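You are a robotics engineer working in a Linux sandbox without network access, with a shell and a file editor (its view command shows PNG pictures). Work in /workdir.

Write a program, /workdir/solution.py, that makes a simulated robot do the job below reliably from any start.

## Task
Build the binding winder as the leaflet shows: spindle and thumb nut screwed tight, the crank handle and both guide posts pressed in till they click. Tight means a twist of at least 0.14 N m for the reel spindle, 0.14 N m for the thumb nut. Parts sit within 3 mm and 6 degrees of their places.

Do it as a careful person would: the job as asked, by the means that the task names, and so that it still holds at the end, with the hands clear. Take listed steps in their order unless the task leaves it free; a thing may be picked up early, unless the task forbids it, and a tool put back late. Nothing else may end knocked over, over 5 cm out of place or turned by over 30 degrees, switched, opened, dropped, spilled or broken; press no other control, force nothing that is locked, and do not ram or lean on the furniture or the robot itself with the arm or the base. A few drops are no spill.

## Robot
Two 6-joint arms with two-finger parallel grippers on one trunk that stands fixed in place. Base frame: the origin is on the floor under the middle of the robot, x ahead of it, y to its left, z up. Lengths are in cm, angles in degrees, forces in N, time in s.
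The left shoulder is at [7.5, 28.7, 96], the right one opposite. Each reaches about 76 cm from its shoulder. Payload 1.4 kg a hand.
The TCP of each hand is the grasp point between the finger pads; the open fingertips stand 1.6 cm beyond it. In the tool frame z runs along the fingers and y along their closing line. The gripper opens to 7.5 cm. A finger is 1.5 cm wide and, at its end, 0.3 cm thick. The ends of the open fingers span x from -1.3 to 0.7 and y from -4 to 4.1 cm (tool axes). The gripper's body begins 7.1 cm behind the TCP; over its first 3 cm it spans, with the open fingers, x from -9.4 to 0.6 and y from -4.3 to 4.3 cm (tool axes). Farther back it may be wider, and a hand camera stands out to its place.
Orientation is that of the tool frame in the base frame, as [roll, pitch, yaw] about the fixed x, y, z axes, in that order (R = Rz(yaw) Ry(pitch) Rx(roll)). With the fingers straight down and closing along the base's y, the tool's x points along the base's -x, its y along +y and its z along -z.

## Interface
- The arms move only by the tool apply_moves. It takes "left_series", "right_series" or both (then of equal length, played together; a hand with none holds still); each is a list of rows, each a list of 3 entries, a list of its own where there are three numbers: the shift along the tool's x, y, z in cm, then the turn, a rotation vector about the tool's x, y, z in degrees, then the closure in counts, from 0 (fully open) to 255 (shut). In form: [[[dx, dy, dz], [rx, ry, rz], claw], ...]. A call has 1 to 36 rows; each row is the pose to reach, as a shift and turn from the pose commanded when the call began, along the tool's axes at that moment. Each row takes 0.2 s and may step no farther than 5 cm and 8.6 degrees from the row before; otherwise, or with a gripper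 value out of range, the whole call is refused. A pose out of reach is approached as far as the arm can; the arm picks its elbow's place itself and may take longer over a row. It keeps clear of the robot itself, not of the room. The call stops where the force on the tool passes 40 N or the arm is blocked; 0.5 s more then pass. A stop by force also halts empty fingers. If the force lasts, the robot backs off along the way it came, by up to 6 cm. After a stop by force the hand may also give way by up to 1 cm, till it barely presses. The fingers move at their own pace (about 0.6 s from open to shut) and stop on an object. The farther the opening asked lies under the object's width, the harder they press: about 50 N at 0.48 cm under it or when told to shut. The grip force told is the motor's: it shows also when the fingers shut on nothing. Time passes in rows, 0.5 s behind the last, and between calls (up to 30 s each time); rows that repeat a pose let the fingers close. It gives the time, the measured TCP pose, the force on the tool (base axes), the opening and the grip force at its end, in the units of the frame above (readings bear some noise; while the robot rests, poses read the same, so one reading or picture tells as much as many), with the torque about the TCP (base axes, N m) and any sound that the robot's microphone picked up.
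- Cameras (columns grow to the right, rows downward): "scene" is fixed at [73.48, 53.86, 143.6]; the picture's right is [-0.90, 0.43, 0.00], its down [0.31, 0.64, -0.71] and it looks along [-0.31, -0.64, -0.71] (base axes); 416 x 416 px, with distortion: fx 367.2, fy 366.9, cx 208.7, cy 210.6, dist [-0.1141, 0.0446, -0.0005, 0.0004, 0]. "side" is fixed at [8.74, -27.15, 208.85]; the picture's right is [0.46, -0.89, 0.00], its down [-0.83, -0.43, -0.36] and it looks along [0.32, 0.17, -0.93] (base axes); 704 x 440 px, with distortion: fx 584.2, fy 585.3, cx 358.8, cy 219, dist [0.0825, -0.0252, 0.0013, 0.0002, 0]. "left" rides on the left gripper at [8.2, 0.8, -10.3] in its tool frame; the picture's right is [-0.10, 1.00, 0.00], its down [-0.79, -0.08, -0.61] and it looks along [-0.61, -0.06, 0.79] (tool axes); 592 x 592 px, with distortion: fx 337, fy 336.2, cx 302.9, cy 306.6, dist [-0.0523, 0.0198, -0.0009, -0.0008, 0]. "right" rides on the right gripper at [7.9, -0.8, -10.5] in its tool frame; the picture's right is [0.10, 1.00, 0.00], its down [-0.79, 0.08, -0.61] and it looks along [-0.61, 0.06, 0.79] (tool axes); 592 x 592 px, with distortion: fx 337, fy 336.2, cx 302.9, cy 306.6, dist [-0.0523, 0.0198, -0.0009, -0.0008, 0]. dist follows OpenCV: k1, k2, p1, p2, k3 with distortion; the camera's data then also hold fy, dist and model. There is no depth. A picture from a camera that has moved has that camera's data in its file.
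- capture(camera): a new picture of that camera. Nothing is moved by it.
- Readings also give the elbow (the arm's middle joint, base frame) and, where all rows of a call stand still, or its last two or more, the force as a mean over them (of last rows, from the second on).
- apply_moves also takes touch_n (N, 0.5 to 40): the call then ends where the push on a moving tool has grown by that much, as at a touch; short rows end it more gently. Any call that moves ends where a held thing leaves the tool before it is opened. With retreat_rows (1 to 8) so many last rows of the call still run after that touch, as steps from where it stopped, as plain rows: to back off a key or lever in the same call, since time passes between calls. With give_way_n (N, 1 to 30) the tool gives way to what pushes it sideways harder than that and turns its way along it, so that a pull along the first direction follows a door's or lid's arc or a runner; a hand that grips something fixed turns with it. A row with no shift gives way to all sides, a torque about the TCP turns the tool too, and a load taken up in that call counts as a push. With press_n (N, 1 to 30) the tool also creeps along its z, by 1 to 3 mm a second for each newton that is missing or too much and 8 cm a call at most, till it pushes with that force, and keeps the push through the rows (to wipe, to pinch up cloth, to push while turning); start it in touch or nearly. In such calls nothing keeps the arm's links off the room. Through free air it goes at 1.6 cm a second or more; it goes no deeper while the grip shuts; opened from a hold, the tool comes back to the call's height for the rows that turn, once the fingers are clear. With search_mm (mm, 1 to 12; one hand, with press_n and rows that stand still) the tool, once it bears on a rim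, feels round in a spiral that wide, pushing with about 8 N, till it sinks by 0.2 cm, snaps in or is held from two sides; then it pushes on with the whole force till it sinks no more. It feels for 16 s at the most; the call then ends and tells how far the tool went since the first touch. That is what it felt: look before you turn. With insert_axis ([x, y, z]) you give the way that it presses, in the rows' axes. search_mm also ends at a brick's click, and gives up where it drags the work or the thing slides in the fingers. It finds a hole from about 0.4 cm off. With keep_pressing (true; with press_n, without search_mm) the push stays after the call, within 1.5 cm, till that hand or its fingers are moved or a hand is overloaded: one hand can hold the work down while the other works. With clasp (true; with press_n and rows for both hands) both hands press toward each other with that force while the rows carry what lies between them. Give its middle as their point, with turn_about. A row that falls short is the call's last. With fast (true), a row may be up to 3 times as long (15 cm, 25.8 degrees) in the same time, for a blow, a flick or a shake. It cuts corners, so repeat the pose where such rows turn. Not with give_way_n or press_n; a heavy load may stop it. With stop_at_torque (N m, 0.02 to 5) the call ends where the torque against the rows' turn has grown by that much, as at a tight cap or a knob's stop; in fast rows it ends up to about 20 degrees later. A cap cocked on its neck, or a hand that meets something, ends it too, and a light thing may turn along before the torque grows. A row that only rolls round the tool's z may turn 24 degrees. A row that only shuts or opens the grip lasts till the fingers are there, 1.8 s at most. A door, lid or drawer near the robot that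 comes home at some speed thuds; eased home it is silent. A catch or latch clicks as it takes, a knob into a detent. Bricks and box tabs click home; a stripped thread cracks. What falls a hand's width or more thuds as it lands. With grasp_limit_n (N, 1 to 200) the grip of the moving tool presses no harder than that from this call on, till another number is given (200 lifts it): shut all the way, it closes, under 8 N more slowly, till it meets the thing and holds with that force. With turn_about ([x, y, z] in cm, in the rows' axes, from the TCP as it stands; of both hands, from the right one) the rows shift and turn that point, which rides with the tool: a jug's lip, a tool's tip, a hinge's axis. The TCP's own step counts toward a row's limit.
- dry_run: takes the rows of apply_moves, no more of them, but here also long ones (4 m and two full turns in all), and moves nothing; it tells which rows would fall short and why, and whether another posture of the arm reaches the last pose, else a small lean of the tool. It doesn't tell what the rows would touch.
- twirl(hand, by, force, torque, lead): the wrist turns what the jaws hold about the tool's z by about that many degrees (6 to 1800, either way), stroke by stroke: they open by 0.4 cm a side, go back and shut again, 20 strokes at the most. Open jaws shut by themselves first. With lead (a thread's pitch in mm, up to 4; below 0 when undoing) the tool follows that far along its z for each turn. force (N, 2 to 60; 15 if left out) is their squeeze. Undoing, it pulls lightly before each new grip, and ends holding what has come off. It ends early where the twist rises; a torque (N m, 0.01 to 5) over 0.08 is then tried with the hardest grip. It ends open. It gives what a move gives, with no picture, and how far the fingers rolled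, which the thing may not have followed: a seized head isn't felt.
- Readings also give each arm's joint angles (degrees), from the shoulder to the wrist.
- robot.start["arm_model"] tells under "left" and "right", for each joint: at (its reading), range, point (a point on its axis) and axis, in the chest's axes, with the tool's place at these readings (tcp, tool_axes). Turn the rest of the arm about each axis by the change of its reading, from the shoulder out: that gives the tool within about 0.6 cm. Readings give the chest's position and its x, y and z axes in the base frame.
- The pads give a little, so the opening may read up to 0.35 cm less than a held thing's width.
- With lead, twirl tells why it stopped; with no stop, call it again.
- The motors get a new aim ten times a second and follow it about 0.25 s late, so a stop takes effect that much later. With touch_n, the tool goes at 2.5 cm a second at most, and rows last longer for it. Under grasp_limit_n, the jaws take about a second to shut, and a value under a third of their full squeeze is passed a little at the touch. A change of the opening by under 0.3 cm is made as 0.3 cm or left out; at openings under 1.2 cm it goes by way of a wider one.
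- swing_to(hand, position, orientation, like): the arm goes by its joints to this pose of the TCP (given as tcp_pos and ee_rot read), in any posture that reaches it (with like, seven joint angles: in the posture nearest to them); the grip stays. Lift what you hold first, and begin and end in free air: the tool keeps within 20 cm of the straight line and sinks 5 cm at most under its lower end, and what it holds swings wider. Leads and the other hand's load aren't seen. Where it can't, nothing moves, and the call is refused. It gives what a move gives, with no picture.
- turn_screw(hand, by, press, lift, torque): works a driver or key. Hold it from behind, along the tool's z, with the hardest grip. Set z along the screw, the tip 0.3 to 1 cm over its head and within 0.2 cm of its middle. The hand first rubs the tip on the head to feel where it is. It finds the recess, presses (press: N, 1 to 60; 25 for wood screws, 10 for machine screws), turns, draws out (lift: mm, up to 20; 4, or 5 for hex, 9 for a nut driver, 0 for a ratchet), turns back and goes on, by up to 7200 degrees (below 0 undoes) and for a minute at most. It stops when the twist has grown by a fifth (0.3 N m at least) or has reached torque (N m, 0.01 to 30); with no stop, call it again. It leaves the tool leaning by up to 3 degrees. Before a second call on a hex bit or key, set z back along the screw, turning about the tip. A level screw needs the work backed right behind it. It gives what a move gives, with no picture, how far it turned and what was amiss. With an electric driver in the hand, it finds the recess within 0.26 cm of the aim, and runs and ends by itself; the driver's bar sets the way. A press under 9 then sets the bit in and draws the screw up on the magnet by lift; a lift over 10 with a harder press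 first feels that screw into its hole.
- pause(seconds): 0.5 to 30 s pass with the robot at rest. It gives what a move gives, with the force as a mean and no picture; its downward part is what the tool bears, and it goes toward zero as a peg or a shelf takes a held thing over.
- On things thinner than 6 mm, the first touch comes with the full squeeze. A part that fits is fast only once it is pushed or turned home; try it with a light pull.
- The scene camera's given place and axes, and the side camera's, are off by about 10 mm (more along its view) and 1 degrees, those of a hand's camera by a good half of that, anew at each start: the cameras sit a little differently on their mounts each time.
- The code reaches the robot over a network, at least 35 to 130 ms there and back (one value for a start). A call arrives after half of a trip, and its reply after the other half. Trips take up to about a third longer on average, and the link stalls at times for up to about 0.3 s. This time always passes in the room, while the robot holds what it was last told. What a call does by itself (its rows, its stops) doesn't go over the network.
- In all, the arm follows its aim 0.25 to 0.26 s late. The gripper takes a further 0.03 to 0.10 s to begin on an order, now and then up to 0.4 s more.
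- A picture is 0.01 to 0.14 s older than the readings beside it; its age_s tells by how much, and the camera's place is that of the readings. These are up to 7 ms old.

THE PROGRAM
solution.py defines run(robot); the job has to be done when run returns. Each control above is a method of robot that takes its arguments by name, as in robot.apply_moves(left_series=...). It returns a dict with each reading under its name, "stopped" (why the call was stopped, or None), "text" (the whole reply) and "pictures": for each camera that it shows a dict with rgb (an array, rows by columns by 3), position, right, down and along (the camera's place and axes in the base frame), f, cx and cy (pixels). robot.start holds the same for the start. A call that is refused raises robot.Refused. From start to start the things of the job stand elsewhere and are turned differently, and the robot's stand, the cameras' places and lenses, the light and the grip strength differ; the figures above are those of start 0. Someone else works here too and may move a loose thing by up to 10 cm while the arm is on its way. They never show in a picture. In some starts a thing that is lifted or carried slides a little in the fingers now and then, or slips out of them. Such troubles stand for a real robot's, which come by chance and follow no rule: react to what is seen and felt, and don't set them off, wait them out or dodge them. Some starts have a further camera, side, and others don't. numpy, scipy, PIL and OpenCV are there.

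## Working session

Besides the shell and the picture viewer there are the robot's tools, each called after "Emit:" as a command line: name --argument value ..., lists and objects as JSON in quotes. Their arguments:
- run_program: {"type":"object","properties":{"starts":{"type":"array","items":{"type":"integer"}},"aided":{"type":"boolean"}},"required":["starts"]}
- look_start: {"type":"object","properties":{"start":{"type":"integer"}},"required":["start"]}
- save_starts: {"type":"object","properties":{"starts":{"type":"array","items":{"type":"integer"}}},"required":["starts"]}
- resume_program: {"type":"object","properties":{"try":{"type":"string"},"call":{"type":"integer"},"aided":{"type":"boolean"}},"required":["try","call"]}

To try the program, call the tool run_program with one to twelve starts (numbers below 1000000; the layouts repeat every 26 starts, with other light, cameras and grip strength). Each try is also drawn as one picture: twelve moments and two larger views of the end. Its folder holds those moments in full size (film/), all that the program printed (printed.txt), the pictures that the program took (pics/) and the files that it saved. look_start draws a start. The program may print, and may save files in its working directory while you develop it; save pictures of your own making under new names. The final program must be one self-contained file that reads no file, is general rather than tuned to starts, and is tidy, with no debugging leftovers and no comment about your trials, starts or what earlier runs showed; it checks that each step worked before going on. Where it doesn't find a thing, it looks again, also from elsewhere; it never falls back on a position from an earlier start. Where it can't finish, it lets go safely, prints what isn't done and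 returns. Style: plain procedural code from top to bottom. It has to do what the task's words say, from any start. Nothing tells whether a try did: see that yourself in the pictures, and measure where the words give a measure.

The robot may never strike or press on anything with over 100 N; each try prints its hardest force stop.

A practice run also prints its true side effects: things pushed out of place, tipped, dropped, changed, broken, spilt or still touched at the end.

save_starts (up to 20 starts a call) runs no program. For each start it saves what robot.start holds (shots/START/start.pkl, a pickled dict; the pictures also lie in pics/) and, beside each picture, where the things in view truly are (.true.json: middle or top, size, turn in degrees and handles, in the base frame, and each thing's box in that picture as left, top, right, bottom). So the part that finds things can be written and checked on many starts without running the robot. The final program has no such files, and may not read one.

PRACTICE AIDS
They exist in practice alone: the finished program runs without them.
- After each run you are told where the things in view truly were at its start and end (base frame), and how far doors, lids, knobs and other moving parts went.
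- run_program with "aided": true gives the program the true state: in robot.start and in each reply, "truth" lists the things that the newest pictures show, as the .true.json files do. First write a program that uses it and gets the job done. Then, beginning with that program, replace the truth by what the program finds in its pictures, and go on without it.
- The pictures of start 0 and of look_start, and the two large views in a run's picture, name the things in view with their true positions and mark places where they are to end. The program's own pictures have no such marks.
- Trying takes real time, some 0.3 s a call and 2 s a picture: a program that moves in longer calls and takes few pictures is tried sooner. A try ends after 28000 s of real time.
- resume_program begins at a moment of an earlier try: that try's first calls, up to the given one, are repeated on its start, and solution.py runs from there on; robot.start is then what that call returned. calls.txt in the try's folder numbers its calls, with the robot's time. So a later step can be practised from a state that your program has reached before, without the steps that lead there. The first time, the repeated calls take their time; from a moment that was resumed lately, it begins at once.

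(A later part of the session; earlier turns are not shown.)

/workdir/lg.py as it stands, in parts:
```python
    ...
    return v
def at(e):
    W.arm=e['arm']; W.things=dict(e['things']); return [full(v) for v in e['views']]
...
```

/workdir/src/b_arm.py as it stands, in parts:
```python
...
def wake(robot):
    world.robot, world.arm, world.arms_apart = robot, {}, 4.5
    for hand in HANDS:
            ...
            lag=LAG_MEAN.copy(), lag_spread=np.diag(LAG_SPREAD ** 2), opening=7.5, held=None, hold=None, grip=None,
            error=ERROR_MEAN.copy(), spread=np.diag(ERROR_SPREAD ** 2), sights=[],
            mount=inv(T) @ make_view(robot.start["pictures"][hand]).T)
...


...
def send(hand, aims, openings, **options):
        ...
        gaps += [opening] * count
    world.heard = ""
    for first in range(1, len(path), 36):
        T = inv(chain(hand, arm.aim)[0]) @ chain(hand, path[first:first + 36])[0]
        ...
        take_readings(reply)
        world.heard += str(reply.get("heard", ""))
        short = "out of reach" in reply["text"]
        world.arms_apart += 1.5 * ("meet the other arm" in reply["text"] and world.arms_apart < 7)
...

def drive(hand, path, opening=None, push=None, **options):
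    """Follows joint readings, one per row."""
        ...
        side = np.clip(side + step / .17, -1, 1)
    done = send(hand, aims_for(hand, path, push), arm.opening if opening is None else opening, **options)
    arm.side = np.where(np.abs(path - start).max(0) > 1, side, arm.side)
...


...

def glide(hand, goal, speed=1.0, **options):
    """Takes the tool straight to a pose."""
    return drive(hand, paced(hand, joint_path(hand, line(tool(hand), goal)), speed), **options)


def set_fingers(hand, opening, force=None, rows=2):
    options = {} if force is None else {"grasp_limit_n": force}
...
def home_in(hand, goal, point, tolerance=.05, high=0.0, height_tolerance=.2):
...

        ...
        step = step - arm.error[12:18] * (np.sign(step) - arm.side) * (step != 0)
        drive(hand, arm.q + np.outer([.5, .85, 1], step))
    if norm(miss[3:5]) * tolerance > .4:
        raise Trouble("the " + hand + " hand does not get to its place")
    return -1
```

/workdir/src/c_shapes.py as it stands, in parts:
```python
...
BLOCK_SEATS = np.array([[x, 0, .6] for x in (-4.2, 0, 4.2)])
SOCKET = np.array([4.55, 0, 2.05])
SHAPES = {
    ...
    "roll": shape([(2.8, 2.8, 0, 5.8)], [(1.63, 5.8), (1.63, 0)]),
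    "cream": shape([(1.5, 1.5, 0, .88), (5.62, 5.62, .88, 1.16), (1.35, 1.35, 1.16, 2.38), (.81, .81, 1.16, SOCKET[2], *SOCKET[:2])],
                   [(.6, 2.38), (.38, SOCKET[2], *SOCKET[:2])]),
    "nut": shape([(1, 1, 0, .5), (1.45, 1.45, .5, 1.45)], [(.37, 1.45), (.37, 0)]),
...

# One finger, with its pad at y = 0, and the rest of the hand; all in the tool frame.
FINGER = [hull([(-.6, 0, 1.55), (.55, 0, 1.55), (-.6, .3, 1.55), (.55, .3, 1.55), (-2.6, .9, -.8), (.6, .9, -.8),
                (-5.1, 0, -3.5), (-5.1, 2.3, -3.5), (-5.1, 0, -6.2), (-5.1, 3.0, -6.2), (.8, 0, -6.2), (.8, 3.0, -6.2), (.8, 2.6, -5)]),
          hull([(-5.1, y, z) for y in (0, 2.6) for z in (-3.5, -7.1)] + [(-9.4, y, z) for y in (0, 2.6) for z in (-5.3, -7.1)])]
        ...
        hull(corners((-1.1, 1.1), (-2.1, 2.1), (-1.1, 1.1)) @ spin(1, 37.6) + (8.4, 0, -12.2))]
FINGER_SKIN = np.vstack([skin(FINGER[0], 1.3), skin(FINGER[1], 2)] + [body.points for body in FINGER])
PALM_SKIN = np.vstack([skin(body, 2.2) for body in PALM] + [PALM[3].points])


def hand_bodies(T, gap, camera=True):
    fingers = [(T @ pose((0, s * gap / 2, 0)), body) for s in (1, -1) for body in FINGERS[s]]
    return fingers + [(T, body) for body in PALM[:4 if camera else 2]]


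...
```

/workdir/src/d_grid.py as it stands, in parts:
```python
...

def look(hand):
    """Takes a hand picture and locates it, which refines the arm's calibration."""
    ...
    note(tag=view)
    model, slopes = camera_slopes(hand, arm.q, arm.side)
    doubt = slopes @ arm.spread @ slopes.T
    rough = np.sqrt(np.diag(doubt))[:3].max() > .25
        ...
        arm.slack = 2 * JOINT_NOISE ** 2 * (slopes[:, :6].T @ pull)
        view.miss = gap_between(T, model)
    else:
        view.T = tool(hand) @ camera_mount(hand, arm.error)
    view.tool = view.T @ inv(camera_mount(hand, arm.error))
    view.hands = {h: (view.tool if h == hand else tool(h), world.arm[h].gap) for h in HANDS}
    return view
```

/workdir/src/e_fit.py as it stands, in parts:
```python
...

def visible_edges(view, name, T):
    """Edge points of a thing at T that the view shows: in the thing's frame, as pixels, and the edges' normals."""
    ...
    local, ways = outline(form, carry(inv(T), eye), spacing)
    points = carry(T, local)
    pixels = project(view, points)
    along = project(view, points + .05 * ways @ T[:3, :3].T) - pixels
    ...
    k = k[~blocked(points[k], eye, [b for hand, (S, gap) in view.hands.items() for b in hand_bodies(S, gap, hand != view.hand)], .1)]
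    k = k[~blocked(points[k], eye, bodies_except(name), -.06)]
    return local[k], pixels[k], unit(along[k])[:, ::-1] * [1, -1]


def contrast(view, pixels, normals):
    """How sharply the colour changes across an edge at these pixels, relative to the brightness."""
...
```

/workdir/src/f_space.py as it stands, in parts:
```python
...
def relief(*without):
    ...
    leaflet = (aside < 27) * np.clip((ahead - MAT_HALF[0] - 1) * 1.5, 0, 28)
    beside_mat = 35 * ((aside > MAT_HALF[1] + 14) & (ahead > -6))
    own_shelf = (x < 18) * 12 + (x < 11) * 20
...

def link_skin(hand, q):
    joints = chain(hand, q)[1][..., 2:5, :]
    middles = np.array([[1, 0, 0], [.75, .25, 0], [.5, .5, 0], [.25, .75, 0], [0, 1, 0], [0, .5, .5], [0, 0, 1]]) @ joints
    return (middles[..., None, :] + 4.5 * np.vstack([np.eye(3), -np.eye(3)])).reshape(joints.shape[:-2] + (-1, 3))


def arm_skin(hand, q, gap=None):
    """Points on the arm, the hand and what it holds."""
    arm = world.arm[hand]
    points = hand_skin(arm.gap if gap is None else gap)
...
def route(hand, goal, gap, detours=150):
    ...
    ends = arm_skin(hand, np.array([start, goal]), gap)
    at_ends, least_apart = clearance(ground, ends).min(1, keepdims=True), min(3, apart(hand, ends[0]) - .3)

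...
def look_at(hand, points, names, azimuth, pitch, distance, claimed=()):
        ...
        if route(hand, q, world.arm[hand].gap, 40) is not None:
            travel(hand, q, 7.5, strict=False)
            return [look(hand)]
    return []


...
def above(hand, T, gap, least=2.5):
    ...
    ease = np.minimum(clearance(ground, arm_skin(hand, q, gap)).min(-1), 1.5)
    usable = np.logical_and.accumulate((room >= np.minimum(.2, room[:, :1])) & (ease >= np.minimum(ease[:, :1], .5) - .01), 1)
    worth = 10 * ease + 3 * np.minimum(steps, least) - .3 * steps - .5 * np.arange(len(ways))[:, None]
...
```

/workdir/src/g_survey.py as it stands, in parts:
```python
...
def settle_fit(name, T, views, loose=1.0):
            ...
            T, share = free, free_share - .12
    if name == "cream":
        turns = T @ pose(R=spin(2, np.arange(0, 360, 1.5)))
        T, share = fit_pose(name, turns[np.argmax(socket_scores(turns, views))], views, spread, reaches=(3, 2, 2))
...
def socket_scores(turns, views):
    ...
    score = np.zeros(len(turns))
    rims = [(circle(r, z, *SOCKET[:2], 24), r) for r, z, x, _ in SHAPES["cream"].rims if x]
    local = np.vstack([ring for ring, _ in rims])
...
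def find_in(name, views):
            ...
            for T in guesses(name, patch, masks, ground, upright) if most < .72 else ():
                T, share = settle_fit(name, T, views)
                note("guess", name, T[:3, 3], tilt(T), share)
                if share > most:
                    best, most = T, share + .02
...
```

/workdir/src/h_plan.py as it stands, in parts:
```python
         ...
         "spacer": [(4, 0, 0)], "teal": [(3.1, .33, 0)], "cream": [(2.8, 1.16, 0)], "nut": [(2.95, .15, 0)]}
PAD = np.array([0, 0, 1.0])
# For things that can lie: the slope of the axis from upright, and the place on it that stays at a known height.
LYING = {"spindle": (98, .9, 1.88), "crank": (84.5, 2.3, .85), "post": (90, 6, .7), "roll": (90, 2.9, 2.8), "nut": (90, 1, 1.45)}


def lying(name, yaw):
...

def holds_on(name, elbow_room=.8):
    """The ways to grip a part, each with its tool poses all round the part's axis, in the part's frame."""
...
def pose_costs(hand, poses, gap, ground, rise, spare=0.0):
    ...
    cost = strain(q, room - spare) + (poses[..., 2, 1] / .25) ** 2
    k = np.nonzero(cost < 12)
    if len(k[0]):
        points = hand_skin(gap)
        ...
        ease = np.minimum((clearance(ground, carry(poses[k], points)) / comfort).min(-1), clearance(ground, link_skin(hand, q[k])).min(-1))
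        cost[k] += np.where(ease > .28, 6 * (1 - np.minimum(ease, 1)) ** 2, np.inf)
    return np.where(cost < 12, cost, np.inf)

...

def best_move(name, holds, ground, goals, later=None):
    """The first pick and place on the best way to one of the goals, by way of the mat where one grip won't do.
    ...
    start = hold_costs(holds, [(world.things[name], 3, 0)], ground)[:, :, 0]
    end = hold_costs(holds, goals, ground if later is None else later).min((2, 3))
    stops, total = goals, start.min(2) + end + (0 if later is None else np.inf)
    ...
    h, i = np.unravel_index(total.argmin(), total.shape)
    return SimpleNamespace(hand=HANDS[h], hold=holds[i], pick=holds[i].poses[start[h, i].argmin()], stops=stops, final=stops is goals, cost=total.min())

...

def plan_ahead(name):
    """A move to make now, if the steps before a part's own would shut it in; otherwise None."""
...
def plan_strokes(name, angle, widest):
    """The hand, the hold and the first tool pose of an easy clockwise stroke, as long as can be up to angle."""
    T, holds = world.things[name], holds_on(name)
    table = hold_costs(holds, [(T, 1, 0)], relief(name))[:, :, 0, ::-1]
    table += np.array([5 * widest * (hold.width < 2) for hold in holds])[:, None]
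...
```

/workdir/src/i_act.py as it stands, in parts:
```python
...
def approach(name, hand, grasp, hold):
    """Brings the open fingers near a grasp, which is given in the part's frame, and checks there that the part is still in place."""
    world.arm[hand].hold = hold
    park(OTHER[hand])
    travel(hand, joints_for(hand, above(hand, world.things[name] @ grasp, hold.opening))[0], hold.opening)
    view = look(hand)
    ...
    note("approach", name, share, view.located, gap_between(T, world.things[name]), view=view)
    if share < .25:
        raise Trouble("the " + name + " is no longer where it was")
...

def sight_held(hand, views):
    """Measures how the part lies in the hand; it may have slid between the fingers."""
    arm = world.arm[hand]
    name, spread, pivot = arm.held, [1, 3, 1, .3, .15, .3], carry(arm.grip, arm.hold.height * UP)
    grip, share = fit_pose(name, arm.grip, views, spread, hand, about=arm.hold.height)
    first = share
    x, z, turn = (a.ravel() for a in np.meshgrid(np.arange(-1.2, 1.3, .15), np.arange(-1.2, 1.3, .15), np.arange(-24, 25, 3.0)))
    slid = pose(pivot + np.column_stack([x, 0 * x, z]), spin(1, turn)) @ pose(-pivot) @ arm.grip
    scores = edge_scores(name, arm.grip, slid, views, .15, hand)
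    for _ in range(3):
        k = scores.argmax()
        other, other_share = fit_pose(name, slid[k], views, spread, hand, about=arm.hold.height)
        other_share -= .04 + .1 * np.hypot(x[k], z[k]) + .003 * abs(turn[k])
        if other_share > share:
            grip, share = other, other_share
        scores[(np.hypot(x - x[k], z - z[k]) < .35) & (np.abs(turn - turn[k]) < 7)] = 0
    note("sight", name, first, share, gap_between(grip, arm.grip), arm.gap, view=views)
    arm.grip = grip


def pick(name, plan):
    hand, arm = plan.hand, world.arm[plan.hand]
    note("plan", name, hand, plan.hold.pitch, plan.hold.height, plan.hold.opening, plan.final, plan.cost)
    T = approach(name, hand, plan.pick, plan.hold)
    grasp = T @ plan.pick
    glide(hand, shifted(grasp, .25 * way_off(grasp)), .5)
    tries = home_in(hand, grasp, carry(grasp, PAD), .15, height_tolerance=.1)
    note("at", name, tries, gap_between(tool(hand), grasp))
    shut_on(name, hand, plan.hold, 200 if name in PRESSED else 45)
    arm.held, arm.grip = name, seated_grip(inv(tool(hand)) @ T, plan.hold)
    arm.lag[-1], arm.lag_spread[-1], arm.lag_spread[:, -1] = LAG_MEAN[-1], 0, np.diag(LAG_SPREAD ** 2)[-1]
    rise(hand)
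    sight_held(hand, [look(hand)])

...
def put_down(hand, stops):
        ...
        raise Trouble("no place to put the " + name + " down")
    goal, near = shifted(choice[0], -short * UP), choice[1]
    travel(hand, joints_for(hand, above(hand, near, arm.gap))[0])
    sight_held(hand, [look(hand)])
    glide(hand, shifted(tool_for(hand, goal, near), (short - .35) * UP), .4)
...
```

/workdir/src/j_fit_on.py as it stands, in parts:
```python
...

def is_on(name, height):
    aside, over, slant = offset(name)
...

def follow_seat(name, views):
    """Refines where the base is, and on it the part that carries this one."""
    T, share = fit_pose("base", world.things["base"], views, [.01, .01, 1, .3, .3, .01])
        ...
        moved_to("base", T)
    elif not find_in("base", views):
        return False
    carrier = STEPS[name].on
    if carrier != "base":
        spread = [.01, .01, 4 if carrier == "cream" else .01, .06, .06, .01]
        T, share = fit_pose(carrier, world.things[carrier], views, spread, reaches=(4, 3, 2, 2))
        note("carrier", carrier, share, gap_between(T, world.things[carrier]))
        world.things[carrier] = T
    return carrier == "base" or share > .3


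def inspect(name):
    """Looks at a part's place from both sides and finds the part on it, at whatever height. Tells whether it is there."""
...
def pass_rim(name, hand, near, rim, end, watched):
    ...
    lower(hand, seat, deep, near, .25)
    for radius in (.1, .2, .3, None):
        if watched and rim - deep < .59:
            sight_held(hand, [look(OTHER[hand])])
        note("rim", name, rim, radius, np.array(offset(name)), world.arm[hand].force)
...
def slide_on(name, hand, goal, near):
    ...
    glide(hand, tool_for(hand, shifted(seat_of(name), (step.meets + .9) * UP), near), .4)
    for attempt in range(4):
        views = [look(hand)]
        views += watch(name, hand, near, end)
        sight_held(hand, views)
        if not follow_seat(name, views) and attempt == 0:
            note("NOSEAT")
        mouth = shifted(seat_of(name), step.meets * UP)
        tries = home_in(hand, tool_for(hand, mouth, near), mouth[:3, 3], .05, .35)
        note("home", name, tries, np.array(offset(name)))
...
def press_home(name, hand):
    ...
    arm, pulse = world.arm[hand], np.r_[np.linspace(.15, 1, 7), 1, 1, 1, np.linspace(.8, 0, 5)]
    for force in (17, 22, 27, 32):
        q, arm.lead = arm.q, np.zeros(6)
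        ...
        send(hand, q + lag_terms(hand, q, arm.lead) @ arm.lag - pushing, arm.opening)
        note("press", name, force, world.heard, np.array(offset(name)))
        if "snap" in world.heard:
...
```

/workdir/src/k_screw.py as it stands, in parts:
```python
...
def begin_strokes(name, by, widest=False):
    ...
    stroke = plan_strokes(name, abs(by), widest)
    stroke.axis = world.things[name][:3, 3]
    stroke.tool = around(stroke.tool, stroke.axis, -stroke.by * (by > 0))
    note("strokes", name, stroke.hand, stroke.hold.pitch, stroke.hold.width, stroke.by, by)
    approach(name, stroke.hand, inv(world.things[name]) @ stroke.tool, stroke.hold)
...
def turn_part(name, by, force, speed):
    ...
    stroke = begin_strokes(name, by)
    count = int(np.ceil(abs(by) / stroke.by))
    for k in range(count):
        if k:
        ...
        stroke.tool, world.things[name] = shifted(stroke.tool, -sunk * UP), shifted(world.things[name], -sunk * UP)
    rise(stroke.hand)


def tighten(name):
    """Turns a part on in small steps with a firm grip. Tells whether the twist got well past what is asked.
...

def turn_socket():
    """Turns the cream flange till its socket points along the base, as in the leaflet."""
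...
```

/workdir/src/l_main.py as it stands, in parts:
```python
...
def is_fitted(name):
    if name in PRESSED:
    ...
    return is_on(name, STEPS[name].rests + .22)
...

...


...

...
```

```bash
cd /workdir; cat > t17.py <<'E'
from lg import *
def segs(h):
    T,P,_=c.chain(h,W.arm[h].q); pts=[P[1],P[2],P[3],P[4],c.carry(T,[-4.4,0,-7]),T[:3,3]]
    return [np.linspace(a,b,12) for a,b in zip(pts,pts[1:])]+[np.linspace(c.carry(T,[0,0,-12.4]),c.carry(T,[8.4,0,-12.2]),12)]
N='upper fore wrist body finger cam'.split(); ok=np.full((6,6),99.)
for r in ['026_%d'%s for s in (1,5,9)]+['027_%d'%s for s in (0,1,2,7,10,11,12,15,16,17)]:
    L=rd(r)
    for e in L['log']:
        W.arm=e['arm']; D=np.array([[c.norm(a[:,None]-b).min() for b in segs('right')] for a in segs('left')]); D=np.minimum(D,D.T)
        if 'meet' in e['text']: print(r,e['call'],{N[i]+'-'+N[j]:round(float(D[i,j]),1) for i in range(6) for j in range(i,6) if D[i,j]<17})
        elif "can't take" in e['text']: print(r,e['call'],e['text'][5:130],W.arm[e['text'].split()[1]].q.round(0))
        elif not(r=='027_17' and 539<e['call']<552) and not (r=='027_16' and 70<e['call']<74): ok=np.minimum(ok,D)
print(N);print(ok.round(1))
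E
python3 t17.py | cut -c1-220
```

```text
027_0 401 right ["row 1 (row 1: the arm can't take that pose from this posture; short by 0.0 cm and 4.0 degrees)"] 4.58 [24. 38. 74. 29.  1. -4.]
027_0 421 right ["row 1 (row 1: the arm can't take that pose from this posture; short by 0.0 cm and 4.0 degrees)"] 4.58 [ 38.  49.  64.  41. -57.  62.]
027_0 434 right ["row 1 (row 1: the arm can't take that pose from this posture; short by 0.0 cm and 3.0 degrees)"] 4.56 [ 38.  48.  64.  41. -57.  62.]
027_7 160 left ["row 1 (row 1: the arm can't take that pose from this posture; short by 0.0 cm and 3.0 degrees)"] 2.79 [-21.  60.  55.  39. -45.  60.]
027_7 470 left ["row 1 (row 1: the arm can't take that pose from this posture; short by 0.0 cm and 3.0 degrees)"] 4.53 [-16.  51.  63.  35. -62.  62.]
027_10 173 right ["row 1 (row 1: the arm can't take that pose from this posture; short by 0.0 cm and 3.0 degrees)"] 2.86 [ 34.  67.  54.  27. -61.  56.]
027_10 204 right ["row 1 (row 1: the arm can't take that pose from this posture; short by 0.0 cm and 3.0 degrees)"] 2.86 [ 33.  67.  53.  27. -61.  56.]
027_10 211 right ["row 1 (row 1: the arm can't take that pose from this posture; short by 0.0 cm and 4.0 degrees)"] 2.79 [ 33.  67.  54.  27. -61.  56.]
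027_10 218 right ["row 1 (row 1: the arm can't take that pose from this posture; short by 0.0 cm and 3.0 degrees)"] 2.75 [ 33.  67.  53.  27. -61.  57.]
027_16 71 {'wrist-finger': 15.4, 'body-finger': 14.7, 'finger-finger': 15.6}
027_17 540 {'fore-body': 16.2, 'fore-finger': 15.8, 'wrist-body': 16.2, 'wrist-finger': 14.3, 'body-finger': 12.7, 'body-cam': 15.2, 'finger-finger': 13.1, 'finger-cam': 12.5}
027_17 543 {'fore-body': 16.0, 'fore-finger': 15.5, 'wrist-body': 16.0, 'wrist-finger': 14.1, 'body-finger': 12.6, 'body-cam': 15.2, 'finger-finger': 13.1, 'finger-cam': 12.4}
027_17 546 {'fore-body': 16.1, 'fore-finger': 15.9, 'wrist-body': 16.1, 'wrist-finger': 14.2, 'body-finger': 12.4, 'body-cam': 15.2, 'finger-finger': 12.7, 'finger-cam': 12.6}
027_17 549 {'fore-body': 16.2, 'fore-finger': 15.9, 'wrist-body': 16.1, 'wrist-finger': 14.2, 'body-finger': 12.5, 'body-cam': 15.4, 'finger-finger': 12.8, 'finger-cam': 12.8}
['upper', 'fore', 'wrist', 'body', 'finger', 'cam']
[[29.4 14.8 14.8 17.6 20.4 21. ]
 [14.8 14.2 14.2 13.3 13.3 12.1]
 [14.8 14.2 17.8 12.2 12.1 10.4]
 [17.6 13.3 12.2 12.5 10.6 10.5]
 [20.4 13.3 12.1 10.6  7.1  9.4]
 [21.  12.1 10.4 10.5  9.4 13.9]]
```

```bash
cd /workdir; python3 - <<'E'
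from lg import *
for r,a,b in (('027_10',169,175),('027_17',537,544)):
  L=rd(r)
  for k in range(a,b):
    cl=L['calls'][k-1]; rp=cl['reply']; h=(cl['hand'] or [cl['kw'].get('hand')])[0]
    if h: print(k,cl['name'][:5],h[0],rp['clock'],c.read_joints(rp,h).round(0),cl['aim'][h].round(0),rp[h+'_finger_gap'],[ (k,str(v)[:150]) for k,v in rp.items() if 'reach' in k])
E
python3 lg.py 027_10 t 160 180 | cut -c1-100
```

```text
169 apply r 547.4 [  9.  65.  58.  22.  59. -47.] [  8.  67.  56.  24.  60. -49.] 2.86 []
170 apply r 549.6 [  9.  65.  58.  21.  59. -47.] [  9.  65.  57.  21.  60. -47.] 1.16 []
171 apply r 557.5 [ 34.  67.  54.  27. -60.  56.] [  9.  65.  57.  21.  60. -47.] 1.16 []
172 apply r 558.4 [ 34.  67.  54.  27. -61.  56.] [ 35.  69.  53.  28. -60.  56.] 1.16 []
173 apply r 560.3 [ 34.  67.  54.  27. -61.  56.] [ 35.  69.  52.  29. -60.  56.] 2.86 [('right hand out of reach, approached as far as the arm can', "row 1 (row 1: the arm can't take that pose from this posture; short by 0.0 cm and 3.0 degrees)")]
174 swing r 561.1 [ 34.  67.  54.  27. -61.  56.] [ 34.  67.  54.  27. -61.  56.] 2.86 []
537 apply l 1584.6 [-59.  51.  70.  55.  62.  92.] [-60.  54.  72.  48.  62.  92.] 3.42 []
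538 apply r 1587.6 [  4.  11.  94.  57.  49. -69.] [  1.  27.  73.  77.  52. -87.] 7.48 []
540 apply l 1589.2 [-59.  49.  69.  55.  62.  92.] [-59.  49.  68.  56.  62.  93.] 3.42 [('left hand out of reach, approached as far as the arm can', 'row 3 (row 3: the arm would meet the other arm; short by 1.0 cm and 1.0 degrees)')]
541 swing l 1590.0 [-59.  49.  69.  55.  62.  92.] [-59.  49.  69.  55.  62.  92.] 3.42 []
543 apply r 1591.5 [  4.  10.  96.  56.  49. -69.] [  4.  10.  96.  55.  49. -68.] 7.48 [('right hand out of reach, approached as far as the arm can', 'row 1 (row 1: the arm would meet the other arm; short by 0.7 cm and 1.0 degrees)')]
160 stroke spindle -116.84 .12 T(61.5 -8.0 83.3 78 0)
166 stroke spindle -116.84 .12 T(61.5 -8.0 83.3 -40 0)
172 stroke spindle -116.84 .12 T(61.5 -8.1 83.2 -159 0)
173 STOP right ["row 1 (row 1: the arm can't take that pose from this posture; short by .0 cm and 3.
179 stroke spindle -116.84 .08 T(61.6 -8.1 83.2 84 0)
```

```bash
cd /workdir; cat ed.py; python3 - <<'E'
from lg import *
import json
# where the fabric stands, relative to the mat
for s in (0,2):
    L=rd('027_%d'%s)
    for cam in ('side',):
        j=json.load(open(f'runs/027_start{s}/pics/000_{cam}.json')); rgb=cv2.imread(f'runs/027_start{s}/pics/000_{cam}.png')[:,:,::-1].copy()
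        j['rgb']=rgb; v=c.make_view(j); r,g,b=np.moveaxis(v.smooth,-1,0); y,x=np.nonzero((r>1.7*g)&(r>90))
        for z in (74,104):
            P=c.drop(v.T,c.rays(v,np.c_[x,y]),z)-W.mat
            P0=c.drop(v.T,c.rays(v,np.c_[x,y]),74)-W.mat; P=P[P0[:,1]<-42]
            print(s,z,np.percentile(P,[1,99],axis=0).ravel())
E
```

```text
def sub(f,a,b,n=1):
    f='/workdir/src/'+f if '/' not in f and not f.startswith('x_') else f
    s=open(f).read(); assert a in s,(f,a); open(f,'w').write(s.replace(a,b,n))
def between(f,a,b,new):
    f='/workdir/src/'+f if '/' not in f and not f.startswith('x_') else f
    s=open(f).read(); i=s.index(a); j=s.index(b,i) if b else len(s); open(f,'w').write(s[:i]+new+s[j:])
0 74 [ 18.23 -70.57  36.46 -46.04]
0 104 [  4.44 -60.36  18.61 -41.28]
2 74 [ 10.96 -89.34  26.33 -46.75]
2 104 [ 13.07 -57.23  23.85 -27.38]
```

```bash
cd /workdir; cat > p1.py <<'E'
from ed import *
# shapes
sub('c_shapes.py','SOCKET = np.array([4.55, 0, 2.05])','SOCKET = np.array([4.5, 0, 2.05])')
sub('c_shapes.py','''(.81, .81, 1.16, SOCKET[2], *SOCKET[:2])],
                   [(.6, 2.38), (.38, SOCKET[2], *SOCKET[:2])]),''','''(.78, .78, 1.16, SOCKET[2], *SOCKET[:2])],
                   [(.6, 2.38), (.28, SOCKET[2], *SOCKET[:2])]),
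    "socket": shape([(.78, .78, -.89, 0)], [(.28, 0)]),''')
sub('c_shapes.py','''FINGER_SKIN = np.vstack([skin(FINGER[0], 1.3), skin(FINGER[1], 2)] + [body.points for body in FINGER])
PALM_SKIN = np.vstack([skin(body, 2.2) for body in PALM] + [PALM[3].points])''',
'''FINGER_SKIN = np.vstack([skin(body, 1.2) for body in FINGER] + [body.points for body in FINGER])
PALM_SKIN = np.vstack([skin(body, spacing) for body, spacing in zip(PALM, (1.2, 1.6, 1.2, 1.2))] + [PALM[3].points])''')
sub('c_shapes.py','#DIMS\n',''); sub('c_shapes.py','#END\n','')
# space
sub('f_space.py','35 * ((aside > MAT_HALF[1] + 14) & (ahead > -6))','35 * ((aside > MAT_HALF[1] + 6) & (ahead > 8))')
between('f_space.py','def link_skin','def arm_skin','''def link_skin(hand, q):
    """Points round the forearm and the wrist."""
    elbow, wrist, neck = np.moveaxis(chain(hand, q)[1][..., 2:5, None, :], -3, 0)
    middles = np.concatenate([elbow + (wrist - elbow) * np.array([[0, .25, .5, .7, .85]]).T, wrist + (neck - wrist) * np.array([[0, .33, .67, 1]]).T], -2)
    ball = 4.5 * unit(np.vstack([np.eye(3), -np.eye(3), circle(1, -1, count=6)]))
    return (middles[..., None, :] + ball).reshape(middles.shape[:-2] + (-1, 3))


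''')
sub('f_space.py','min(3, apart(hand, ends[0]) - .3)','min(6, apart(hand, ends).min() - .3)')
sub('f_space.py','''    at_ends, least_apart = clearance''','''    if apart(hand, ends[1]) < 4:
        return None
    at_ends, least_apart = clearance''')
sub('f_space.py','(ease >= np.minimum(ease[:, :1], .5) - .01)','(ease >= np.minimum(ease[:, :1], .25) - .01)')
sub('f_space.py','''            travel(hand, q, 7.5, strict=False)
            return [look(hand)]
''','''            travel(hand, q, 7.5, strict=False)
            view = look(hand)
            return [view] if in_picture(view, project(view, points.mean(0)), 60) else []
''')
sub('b_arm.py','world.robot, world.arm, world.arms_apart = robot, {}, 4.5','world.robot, world.arm, world.arms_apart = robot, {}, 5.8')
sub('b_arm.py','''    world.heard = ""
''','')
sub('b_arm.py','''        world.heard += str(reply.get("heard", ""))
''','''        if "snap" in str(reply.get("heard")) and arm.held:
            world.clicked.add(arm.held)
''')
sub('b_arm.py','''    """Takes the tool straight to a pose."""
    return drive(hand, paced(hand, joint_path(hand, line(tool(hand), goal)), speed), **options)
''','''    """Takes the tool straight to a pose."""
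    drive(hand, paced(hand, joint_path(hand, line(tool(hand), goal)), speed))
    if world.halted or norm(tool(hand)[:3, 3] - goal[:3, 3]) > 1.5:
        raise Trouble("the " + hand + " hand is held back")
''')
sub('b_arm.py','def glide(hand, goal, speed=1.0, **options):','def glide(hand, goal, speed):')
sub('b_arm.py','''        drive(hand, arm.q + np.outer([.5, .85, 1], step))
    if norm''','''        drive(hand, arm.q + np.outer([.5, .85, 1], step))
        if world.halted:
            break
    if world.halted or norm''')
sub('b_arm.py','''def drive(hand, path, opening=None, push=None, **options):''','''def drive(hand, path, opening=None, push=None):''')
sub('b_arm.py','''arm.opening if opening is None else opening, **options)''','''arm.opening if opening is None else opening)''')
# grid: a picture that is not located
between('d_grid.py','def look(hand):','    model, slopes = camera_slopes(hand, arm.q, arm.side)\n    doubt','''def glance(hand):
    """Takes a hand picture, placed by the joint readings alone."""
    view = make_view(world.robot.capture(camera=hand)["pictures"][hand])
    note(tag=view)
    view.hand, view.T = hand, tool(hand) @ camera_mount(hand, world.arm[hand].error)
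    view.hands = {h: (tool(h), world.arm[h].gap) for h in HANDS}
    return view


def look(hand):
    """Takes a hand picture and locates it, which refines the arm's calibration."""
    arm, view = world.arm[hand], glance(hand)
''')
sub('d_grid.py','''        view.miss = gap_between(T, model)
''','')
sub('d_grid.py','''    view.tool = view.T @ inv(camera_mount(hand, arm.error))
    view.hands = {h: (view.tool if h == hand else tool(h), world.arm[h].gap) for h in HANDS}
''','''    view.hands[hand] = view.T @ inv(camera_mount(hand, arm.error)), arm.gap
''')
# fit
sub('e_fit.py','''def contrast(''','''def exposure(name, T, views):
    """How much of a thing at T the views would show, counted in whole outlines."""
    return sum(len(visible_edges(view, name, T)[0]) / max(len(edges_for(view, name, T)[0]), 1) for view in views)


def contrast(''')
between('e_fit.py','def visible_edges','    points = carry(T, local)\n','''def edges_for(view, name, T):
    """The outline of a thing at T, with its points a few pixels apart in the view."""
    eye, form = view.T[:3, 3], form_of(name)
    return outline(form, carry(inv(T), eye), max(norm(eye - T[:3, 3]) / view.K[0, 0] * 4, .5 if form.box else 0))


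def visible_edges(view, name, T):
    """Edge points of a thing at T that the view shows: in the thing's frame, as pixels, and the edges' normals."""
    eye, (local, ways) = view.T[:3, 3], edges_for(view, name, T)
''')
sub('e_fit.py','bodies_except(name), -.06)]','bodies_except(name, "cream" * (name == "socket")), -.06)]')
sub('g_survey.py','''                T, share = settle_fit(name, T, views)
                note("guess"''','''                T, share = settle_fit(name, T, views)
                share *= min(1, exposure(name, T, nearest_views(views, middle_of(name, T), 4)) / .7)
                note("guess"''')
E
python3 p1.py; grep -n "view.tool\|\.tool\b" src/*.py lg.py x_dbg.py | grep -v stroke | head; cat t8.py
```

```text
from dbg import *
import sys,time,types
W=c.world; c.note=lambda *a,**k:None
def setup(i,seed=0):
    st=pickle.load(open(f'shots/{i}/start.pkl','rb'))
    c.wake(types.SimpleNamespace(start=st))
    for h in c.HANDS: W.arm[h].q=c.parking(h); W.arm[h].aim=c.parking(h)
    t=truth(i); W.things=things_from(t); W.unseen=0
    b=[x for x in t if 'block' in x['name']][0]['centre']; W.mat=np.array(b[:2])+[10,23.5]
    W.things['base']=c.pose([*(W.mat+[3.5,0]),74.3],c.spin(2,-90))
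    for n in list(W.things):
        if n not in('post1','post2'): W.things[n][2,3]=74.3
    rng=np.random.default_rng(i+100*seed)
    for n,key in(('spindle','spindle'),('crank','crank')):
        if n not in W.things: continue
        ctr=np.array([x for x in t if key in x['name']][0]['centre'])
        del W.things[n]; g=c.relief()
        for k in range(400):
            T=c.lying(n,(0,0),rng.uniform(0,360)); m=c.middle_of(n,T); T=c.shifted(T,[*(ctr-m)[:2],0])
            P=c.carry(T,c.form_of(n).skin); cells=np.rint((P[:,:2]-c.MAP_CORNER)/c.MAP_STEP).astype(int)
            if (g[cells[:,0],cells[:,1],2 if k<200 else 1]<74.31).all(): break
        W.things[n]=T
def take(n,p,stops):
    a=W.arm[p.hand]; a.held,a.hold,a.grip=n,p.hold,c.inv(p.pick); r=c.plan_place(p.hand,stops); a.held=None
    if r is None: return '!'
    W.things[n]=r[0]; return '%s%s%d'%(p.hand[0],'' if p.hold.across else 'E',p.hold.pitch)+('t' if p.hold.opening-p.hold.width<1 else '')
def show(n):
    s=''
    if n in("spindle","teal","cream"):
        for m in list(c.STEPS)[list(c.STEPS).index(n)+1:]:
            p=m in W.things and c.plan_ahead(m)
            if p: s+='{%s %s %.0f} '%(m,take(m,p,p.stops),p.cost)
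    s+=n[:3]+':'
    if n in W.things:
      for k in range(4):
        p=c.plan_move(n,c.goals_for(n))
        if not np.isfinite(p.cost): s+='FAIL'; break
        s+=take(n,p,p.stops)+('(%.0f)'%p.cost if p.final else '>')
        if p.final: break
    else: s+='?'
    W.things[n]=c.seat_of(n)
    if n in('spindle','nut'):
        try:
            p=c.plan_strokes(n,2000,False); q=c.plan_strokes(n,28,True); s+='[%s%d %d|%s%d w%.0f %d]'%(p.hand[0],p.hold.pitch,p.by,q.hand[0],q.hold.pitch,q.hold.width,q.by)
        except c.Trouble: s+='[FAIL]'
    return s
if __name__=='__main__':
  for i in map(int,sys.argv[2:]):
    t=time.time(); setup(i,int(sys.argv[1]))
    print(i,' '.join(show(n) for n in c.STEPS),'%.0fs'%(time.time()-t),flush=True)
```

```bash
cd /workdir; cat > p2.py <<'E'
from ed import *
sub('c_shapes.py','''    "socket": shape([(.78, .78, -.89, 0)], [(.28, 0)]),''','''    "socket": shape([(.78, .78, 1.16, SOCKET[2], *SOCKET[:2])], [(.28, SOCKET[2], *SOCKET[:2])]),''')
sub('c_shapes.py','''}

# One finger''','''}
SHAPES["socket"].bodies = SHAPES["cream"].bodies

# One finger''')
sub('c_shapes.py','''

def hand_bodies(''','''PAD = np.array([0, 0, 1.0])
SIGHT_LINE = np.linspace([8, 0, -10.4], PAD, 12)[:-3]


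def hand_bodies(''')
sub('h_plan.py','PAD = np.array([0, 0, 1.0])\n','')
sub('g_survey.py','''for r, z, x, _ in SHAPES["cream"].rims if x]''','''for r, z, _, _ in SHAPES["socket"].rims]''')
# planning
sub('h_plan.py','''    k = np.nonzero(cost < 12)
''','''    for T in world.arm[hand].shunned:
        cost += 3 * ((norm(poses[..., :3, 3] - T[:3, 3]) < 5) & ((poses[..., :3, :3] * T[:3, :3]).sum((-1, -2)) > 2.8))
    k = np.nonzero(cost < 12)
''')
sub('h_plan.py','''        cost[k] += np.where(ease > .28, 6 * (1 - np.minimum(ease, 1)) ** 2, np.inf)
''','''        hidden = clearance(ground, carry(poses[k], SIGHT_LINE)).min(-1) < 0
        cost[k] += np.where(ease > .28, 6 * (1 - np.minimum(ease, 1)) ** 2 + 1.5 * hidden, np.inf)
''')
sub('b_arm.py','sights=[],','sights=[], shunned=[],')
sub('h_plan.py','def holds_on(name, elbow_room=.8):','def holds_on(name, elbow_room):')
between('h_plan.py','def best_move','    end = hold_costs','''def best_move(name, holds, aims, ground, goals, later):
    """The first pick and place on the best way to one of the goals, by way of the mat where one grip won't do.

    The aims tell how far askew and how much too high the fingers may come. With later, the ground as it will be
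    in the part's turn, the first move has to end on the mat."""
    place = world.things[name]
    pivot = carry(place, holds[0].height * UP)
    starts = [(shifted(turned(place, pivot, skew * UP), high * UP), 3, abs(skew) / 15 + 4 * high) for skew, high in aims]
    start = hold_costs(holds, starts, ground).reshape(2, len(holds), -1)
''')
between('h_plan.py','    return SimpleNamespace(hand=HANDS[h], hold=holds[i], pick=','def plan_ahead','''    s, a = divmod(start[h, i].argmin(), len(AZIMUTHS))
    return SimpleNamespace(hand=HANDS[h], hold=holds[i], pick=inv(place) @ starts[s][0] @ holds[i].poses[a],
                           stops=stops, final=stops is goals, cost=total.min())


def plan_move(name, goals, later=None):
    """The best move. Where room is short the fingers open less or grip higher; the crank they can also swing round as they shut."""
    ways = [(0, .8, [(0, 0)]), (3, .4, [(0, 0), (0, .33)])]
    ways += [(5, 1.3, [(skew, high) for skew in (-40, -20, 20, 40) for high in (0, .33)])] * (name == "crank")
    best, ground = None, relief(name)
    for penalty, elbow_room, aims in ways:
        if best is None or best.cost > penalty + 11:
            plan = best_move(name, holds_on(name, elbow_room), aims, ground, goals, later)
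            plan.cost += penalty
            best = plan if best is None or plan.cost < best.cost else best
    return best


''')
sub('h_plan.py','''    T, holds = world.things[name], holds_on(name)
    table = hold_costs(holds, [(T, 1, 0)], relief(name))[:, :, 0, ::-1]''','''    T, holds = world.things[name], holds_on(name, .8)
    table = hold_costs(holds, [(T, 1, 0)], relief(name))[:, :, 0, ::-1]''')
# acting
sub('i_act.py','''    world.arm[hand].hold = hold
''','''    world.arm[hand].hold, world.trying = hold, (hand, world.things[name] @ grasp)
''')
sub('i_act.py','    if share < .25:','    if share < .25 and exposure(name, T, [view]) > .15:')
between('i_act.py','def sight_held','def pick(','''def sight_held(hand, views):
    """Measures how the part lies in the hand. It may have slid between the fingers, a little or all along its length."""
    arm = world.arm[hand]
    name, height = arm.held, carry(inv(arm.grip), PAD)[2]
    pivot, axis = carry(arm.grip, height * UP), arm.grip[:3, 2]
    spread = [2.5, 3, 2.5, .3, .15, .3] if name == "crank" else [1, 3, 1, .3, .15, .3]

    def fit(start):
        grip, share = fit_pose(name, start, views, spread, hand, about=carry(inv(start), PAD)[2])
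        return grip, share * min(1, 1.3 * shown(grip) / max(shown(arm.grip), .01))

    def shown(grip):
        return sum(exposure(name, view.hands[hand][0] @ grip, [view]) for view in views)

    grip, share = fit(arm.grip)
    near = np.arange(-1.2, 1.3, .15), np.arange(-1.2, 1.3, .15), np.arange(-24, 25, 3.0)
    far = np.arange(height - form_of(name).top, height, .25), np.arange(-.6, .7, .3), np.arange(-90, 91, 5.0)
    for ranges, step, content in ((near, .15, .85), (far, .3, enough(name))):
        along, across, turn = (a.ravel() for a in np.meshgrid(*ranges))
        slid = pose(pivot, spin(1, turn)) @ pose(np.outer(along, axis) + np.outer(across, np.cross(axis, [0, 1, 0])) - pivot) @ arm.grip
        scores = edge_scores(name, arm.grip, slid, views, step, hand) if share < content else None
        for _ in range(0 if scores is None else 4):
            k = scores.argmax()
            other, other_share = fit(slid[k])
            other_share -= min(.14, .05 + .1 * np.hypot(along[k], across[k]) + .004 * abs(turn[k]))
            if other_share > share:
                grip, share = other, other_share
            scores[(np.hypot(along - along[k], across - across[k]) < 2.4 * step) & (np.abs(turn - turn[k]) < 47 * step)] = 0
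    note("sight", name, 0.0, share, gap_between(grip, arm.grip), arm.gap, view=views)
    arm.grip = grip


''')
sub('i_act.py','''    tries = home_in(hand, grasp''','''    world.clicked.discard(name)
    tries = home_in(hand, grasp''')
sub('i_act.py','''    goal, near = shifted(choice[0], -short * UP), choice[1]
''','''    goal, near = shifted(choice[0], -short * UP), choice[1]
    world.trying = hand, near
''')
# fitting on
between('j_fit_on.py','def is_on','def follow_seat','''def is_on(name, height, width=.3):
    aside, over, slant = offset(name)
    return aside < width and -.4 < over < height and slant < 6


def follow_socket(views):
    """Refines where the socket is by its own edges; the flange turns at a touch."""
    angles = np.arange(-30, 30.1, .75)
    turns = world.things["cream"] @ pose(R=spin(2, angles))
    scores = edge_scores("socket", world.things["cream"], turns, views, .06) * (1 - np.abs(angles) / 120)
    T, share = fit_pose("socket", turns[scores.argmax()], views, [.01, .01, .01, .2, .2, .05], reaches=(3, 2, 2))
    note("carrier socket", share, angles[scores.argmax()], gap_between(T, turns[scores.argmax()])[3:])
    if share > .35:
        world.things["cream"] = T


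''')
between('j_fit_on.py','    carrier = STEPS[name].on','def inspect','''    carrier = STEPS[name].on
    if carrier != "base":
        T, share = fit_pose(carrier, world.things[carrier], views, [.01, .01, .01, .06, .06, .01], reaches=(4, 3, 2, 2))
        note("carrier", carrier, share, gap_between(T, world.things[carrier]))
        world.things[carrier] = T
    if name == "crank":
        follow_socket(views)


''')
sub('j_fit_on.py','''    elif not find_in("base", views):
        return False
''','''    elif exposure("base", T, views) > .3:
        find_in("base", views)
''')
sub('j_fit_on.py','''        if not follow_seat(name, views) and attempt == 0:
            note("NOSEAT")
''','''        follow_seat(name, views)
''')
sub('j_fit_on.py','''    for radius in (.1, .2, .3, None):
        if watched and rim - deep < .59:
            sight_held(hand, [look(OTHER[hand])])''','''    for radius in (.1, None) if name == "crank" else (.1, .2, .3, None):
        if watched and rim - deep < .59:
            sight_held(hand, [glance(hand), look(OTHER[hand])])''')
sub('j_fit_on.py','''    park(OTHER[hand])
    travel(hand, joints_for(hand, tool_for''','''    world.trying = hand, near
    park(OTHER[hand])
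    travel(hand, joints_for(hand, tool_for''')
sub('j_fit_on.py','for attempt in range(4):\n        views = [look(hand)]','for attempt in range(5):\n        views = [look(hand)]')
sub('j_fit_on.py','''        mouth = shifted(seat_of(name), step.meets * UP)
''','''        mouth = shifted(seat_of(name), step.meets * UP + (attempt > 1) * circle(.12, 0, count=3)[attempt % 3])
''')
sub('j_fit_on.py','(17, 22, 27, 32)','(17, 23, 30)')
between('j_fit_on.py','        note("press"','','''        note("press", name, force, world.clicked, np.array(offset(name)))
        if name in world.clicked or world.halted or offset(name)[0] > .6:
            break
    if name == "crank":
        axis = world.things["spindle"][:3, 3]
        world.things["cream"] = around(world.things["cream"], axis, heading(place_of(name)[:3, 3] - axis) - heading(seat_of(name)[:3, 3] - axis))
''')
# turning
sub('k_screw.py','''    stroke.axis = world.things[name][:3, 3]
    stroke.tool = around(stroke.tool, stroke.axis, -stroke.by * (by > 0))
''','''    stroke.tool = around(stroke.tool, world.things[name][:3, 3], -min(stroke.by, by) * (by > 0))
    stroke.axis = world.things["spindle" if name == "crank" else name][:3, 3]
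''')
sub('k_screw.py','''    count = int(np.ceil(abs(by) / stroke.by))
''','''    by = np.clip(by, -stroke.by, stroke.by) if name == "crank" else by
    count = int(np.ceil(abs(by) / stroke.by))
''')
sub('k_screw.py','''    rise(stroke.hand)


def tighten''','''    for turning in {"cream", name} if name in ("cream", "crank") else ():
        world.things[turning] = around(world.things[turning], stroke.axis, by)
    rise(stroke.hand)


def tighten''')
between('k_screw.py','def turn_socket','','''def turn_socket(handle):
    """Turns the cream flange, by its hub or by the crank, till the socket points along the base as in the leaflet."""
    for _ in range(4):
        miss = wrap(heading(world.things["base"][:3, 0]) - heading((seat_of("crank") - world.things["spindle"])[:3, 3]))
        note("socket", miss)
        if abs(miss) < 3.5:
            return
        turn_part(handle, miss, 18, 1.5 if handle == "cream" else .5)
        if not inspect(handle):
            raise Trouble("the " + handle + " has left its place")
    raise Trouble("the socket does not stay in line")
''')
# main
sub('l_main.py','''        return is_on(name, .3) and (name in world.clicked or offset(name)[1] < .08)''','''        return name in world.clicked and is_on(name, .4, 1.0)''')
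between('l_main.py','    if name == "cream":\n        turn_socket()','def route_blocked','''    if name in ("cream", "crank"):
        turn_socket(name)
    yaw = heading(world.things[name][:3, 0]) - heading(seat_of(name)[:3, 0]) if name == "cream" else 0
    world.things[name] = seat_of(name) @ pose(R=spin(2, yaw))


''')
sub('l_main.py','.min() < 3\n','.min() < 5.5\n')
between('l_main.py','def back_off','def find_everything','''def works(action, *arguments):
    """Tells whether an action went through; if not, the mishap is kept in mind."""
    try:
        action(*arguments)
        return True
    except (Trouble, world.robot.Refused) as trouble:
        note("TROUBLE", arguments[0] if arguments else "", str(trouble))
        world.upset = str(trouble)
        return False


def come_free(hand):
    """Lifts a hand off its work, and measures anew what it holds."""
    arm = world.arm[hand]
    rest(hand)
    if arm.held in world.clicked or not arm.held and arm.opening == 0:
        let_go(hand)
    else:
        rise(hand)
    if arm.held:
        sight_held(hand, [look(hand)])


def back_off():
    """After a mishap: frees the hands, shuns the pose that was being tried, and looks whether the base or the block has moved."""
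    if world.trying:
        world.arm[world.trying[0]].shunned.append(world.trying[1])
    world.unseen, world.trying = 0, None
    for hand in HANDS:
        if not is_parked(hand):
            works(come_free, hand)
    for hand in 2 * HANDS:
        if not world.arm[hand].held:
            works(park, hand)
    if "block" in world.things and "base" in world.things:
        find("base")
        confirm("block", look_closely("block"))
    world.upset = None


def persist(action, name, tries):
    """Tries an action again after each mishap. Tells whether it worked."""
    return any((not world.upset or works(back_off)) and works(action, name) for _ in range(tries))


''')
sub('l_main.py','''world.things, world.clicked, world.to_do, world.upset = {}, set(), list(STEPS), False''','''world.things, world.clicked, world.to_do, world.upset, world.trying = {}, set(), list(STEPS), None, None''')
sub('l_main.py','persist(do_step, name, 4)','persist(do_step, name, 5)')
E
python3 p2.py; ./mk.sh x_dbg.py; sed -i 's/c.lying(n,(0,0),rng.uniform(0,360))/c.lying(n,rng.uniform(0,360))/' t8.py; sed -i "s/^def at(e):/def at(e):\n    for a in e['arm'].values(): a.__dict__.setdefault('shunned',[])/" lg.py; (python3 t14.py 027_0 027_12 027_15 027_3 027_13 > o1.txt &  python3 t14.py 027_2 027_17 027_10 027_11 > o2.txt; wait); cat o1.txt o2.txt
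```

```text
027_0 az 54 -176 spi:r145>l75(1)[r40 130|r55 w4 30] spa:r52(1) tea:l52(0) rol:r35(0) cre:r35(0) nut:r-22(5)[r52 130|r35 w3 30] cra:r-70(7) pos:r45(0) pos:r40(0) 18s
027_12 az 77 54 spi:l-50(8)[r5 190|r55 w4 30] spa:r52(1) tea:l47(0) rol:r20(0) cre:r20(0) nut:l50(0)[r5 190|r17 w3 30] cra:r75t(6) pos:r30(0) pos:r25(0) 13s
027_15 az 131 96 spi:r75(2)[l40 140|r55 w4 30] spa:r52(1) tea:l47(0) rol:l40(0) cre:r40(0) nut:l40(0)[l45 120|l32 w3 30] cra:r80(16) pos:l30(0) pos:l35(0) 54s
027_3 az -91 9 spi:r80t(12)[l50 110|r55 w4 30] spa:r52(1) tea:l50(0) rol:l45(0) cre:r47(0) nut:l50(0)[l62 120|l42 w3 30] cra:r85t(7) pos:l40(0) pos:l35(0) 9s
027_13 az -19 -129 spi:r115>r85(2)[l5 190|r55 w4 30] spa:r52(1) tea:l47(0) rol:l25(0) cre:r35(0) nut:l45(0)[l7 190|l20 w3 30] cra:r-70(5) pos:l20(0) pos:l25(0) 17s
027_2 az -94 43 spi:r75(2)[l70 110|r55 w4 30] spa:l52(1) tea:l52(0) rol:l55(0) cre:r55(1) nut:r52(1)[l62 90|l52 w3 30] cra:r90t(9) pos:l45(0) pos:l50(0) 8s
027_17 az -18 71 spi:r70(1)[l10 190|l-10 w4 30] spa:r27(2) tea:r52(1) rol:l25(0) cre:r30(0) nut:r27(0)[l25 150|l22 w3 30] cra:l-70(9) pos:l30(0) pos:l20(0) 12s
027_10 az 11 -61 spi:r145>l75(2)[r65 120|r55 w4 30] spa:r52(1) tea:r47(0) rol:l60(1) cre:r47(0) nut:r45(0)[r60 100|r45 w3 30] cra:r-90>r75(2) pos:l60(0) pos:r55(0) 32s
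027_11 az -82 80 spi:l75(2)[r10 190|r55 w4 30] spa:l52(1) tea:r47(0) rol:r45(0) cre:r22(0) nut:r30(0)[r27 160|r22 w3 30] cra:r90t(12) pos:r35(0) pos:r30(0) 10s
```

```bash
cd /workdir; cat > t18.py <<'E'
from lg import *
import time
out=[]
c.note=lambda *a,**k: out.append(a)
names=sys.argv[1].split(',')
for r in sys.argv[2:]:
    L=rd(r); o=[]; t=time.time()
    for e in L['log']:
        w=e['text'].split()
        if w[0]=='sight' and w[1].rstrip('12') in names:
            V=at(e); h=c.holder(w[1]); g=W.arm[h].grip; c.sight_held(h,V); d=c.gap_between(W.arm[h].grip,g)
            P=c.place_of(w[1]); tr=tru(e['truth'],w[1]); W.arm[h].grip=g
            if c.norm(d[:3])>5 or c.norm(d[3:])>.45 or out[-1][3]<.45: o.append('%d:%.2f t%.0f s%.1f tilt%.0f/%s'%(e['call'],out[-1][3],c.norm(d[:3]),c.norm(d[3:]),c.tilt(P),tr[0][4] if tr else '?'))
    print(r,'%.0fs'%(time.time()-t),o,flush=True)
E
(python3 t18.py spindle,crank 027_3 027_0 027_1 027_2 027_7 > o1.txt &  python3 t18.py spindle,crank,nut 027_10 027_11 027_16 027_17 027_12 > o2.txt; wait); cat o1.txt o2.txt
cat > t19.py <<'E'
from lg import *
out=[]
c.note=lambda *a,**k: out.append(a)
for s in (0,1,2,7,10,11,16,17):
    L=rd('027_%d'%s); o=[]
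    for i,e in enumerate(L['log']):
        if e['text'].startswith('sight crank') and len(e['views'])==2:
            V=at(e); c.follow_seat('crank',V); tr=tru(e['truth'],'cream'); b=tru(e['truth'],'base')
            y=c.heading((c.seat_of('crank')-W.things['spindle'])[:3,3])
            o.append('%.2f a%.1f %s yaw %.1f/%s'%(out[-1][1],out[-1][2],out[-1][3],y,tr and tr[0][3]))
    print(s,o)
E
python3 t19.py
```

```text
027_3 4s ['57:0.50 t6 s0.7 tilt92/97', '59:0.50 t6 s4.8 tilt4/0', '63:0.39 t3 s4.7 tilt1/0', '85:0.53 t2 s4.8 tilt2/0', '89:0.42 t7 s5.0 tilt2/0', '119:0.52 t1 s4.7 tilt3/0', '123:0.35 t8 s4.1 tilt4/0', '148:0.53 t5 s4.2 tilt8/0', '152:0.39 t4 s4.2 tilt1/0']
027_0 4s ['600:0.51 t25 s0.9 tilt26/4', '602:0.48 t5 s0.5 tilt5/3', '608:0.56 t6 s0.5 tilt6/11', '628:0.65 t18 s0.3 tilt19/20', '638:0.54 t22 s0.6 tilt22/28']
027_1 1s ['79:0.49 t1 s1.3 tilt1/4', '83:0.61 t8 s0.5 tilt7/7']
027_2 1s ['63:0.52 t1 s1.2 tilt1/1']
027_7 1s []
027_10 4s ['75:0.56 t4 s0.5 tilt93/97', '587:0.74 t9 s0.5 tilt8/3', '591:0.71 t9 s0.6 tilt8/10']
027_11 2s ['79:0.56 t1 s0.5 tilt1/1']
027_16 2s ['564:0.45 t24 s0.7 tilt26/5', '566:0.64 t17 s0.6 tilt16/14']
027_17 2s ['56:0.52 t1 s0.6 tilt98/97', '64:0.48 t3 s0.7 tilt2/3']
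027_12 1s []
0 ['0.47 a3.0 [ 0.    0.03 -0.01] yaw -90.2/-84.0', '0.79 a4.5 [-0.04  0.08  0.04] yaw -88.4/-89.0', '0.76 a2.2 [-0.03 -0.01  0.04] yaw -90.3/-88.0', '0.70 a-21.0 [ 0.01 -0.01  0.  ] yaw -111.2/-110.0']
1 ['0.81 a-3.8 [0.11 0.05 0.04] yaw -92.7/-93.0']
2 ['0.75 a-0.8 [ 0.06  0.01 -0.  ] yaw -93.0/-92.0']
7 ['0.87 a-0.8 [-0.04 -0.03 -0.01] yaw -92.8/-94.0']
10 ['0.81 a-6.0 [-0.07  0.02  0.02] yaw -99.2/-99.0', '0.73 a0.0 [-0.    0.05  0.02] yaw -94.1/-94.0', '0.67 a-3.0 [ 0.02 -0.01  0.01] yaw -96.4/-94.0']
11 ['0.84 a-4.5 [-0.04 -0.02  0.01] yaw -96.3/-95.0']
16 ['0.88 a-0.8 [-0.02 -0.02  0.03] yaw -91.9/-91.0']
17 ['0.71 a-2.2 [ 0.02 -0.02 -0.  ] yaw -93.2/-93.0']
```

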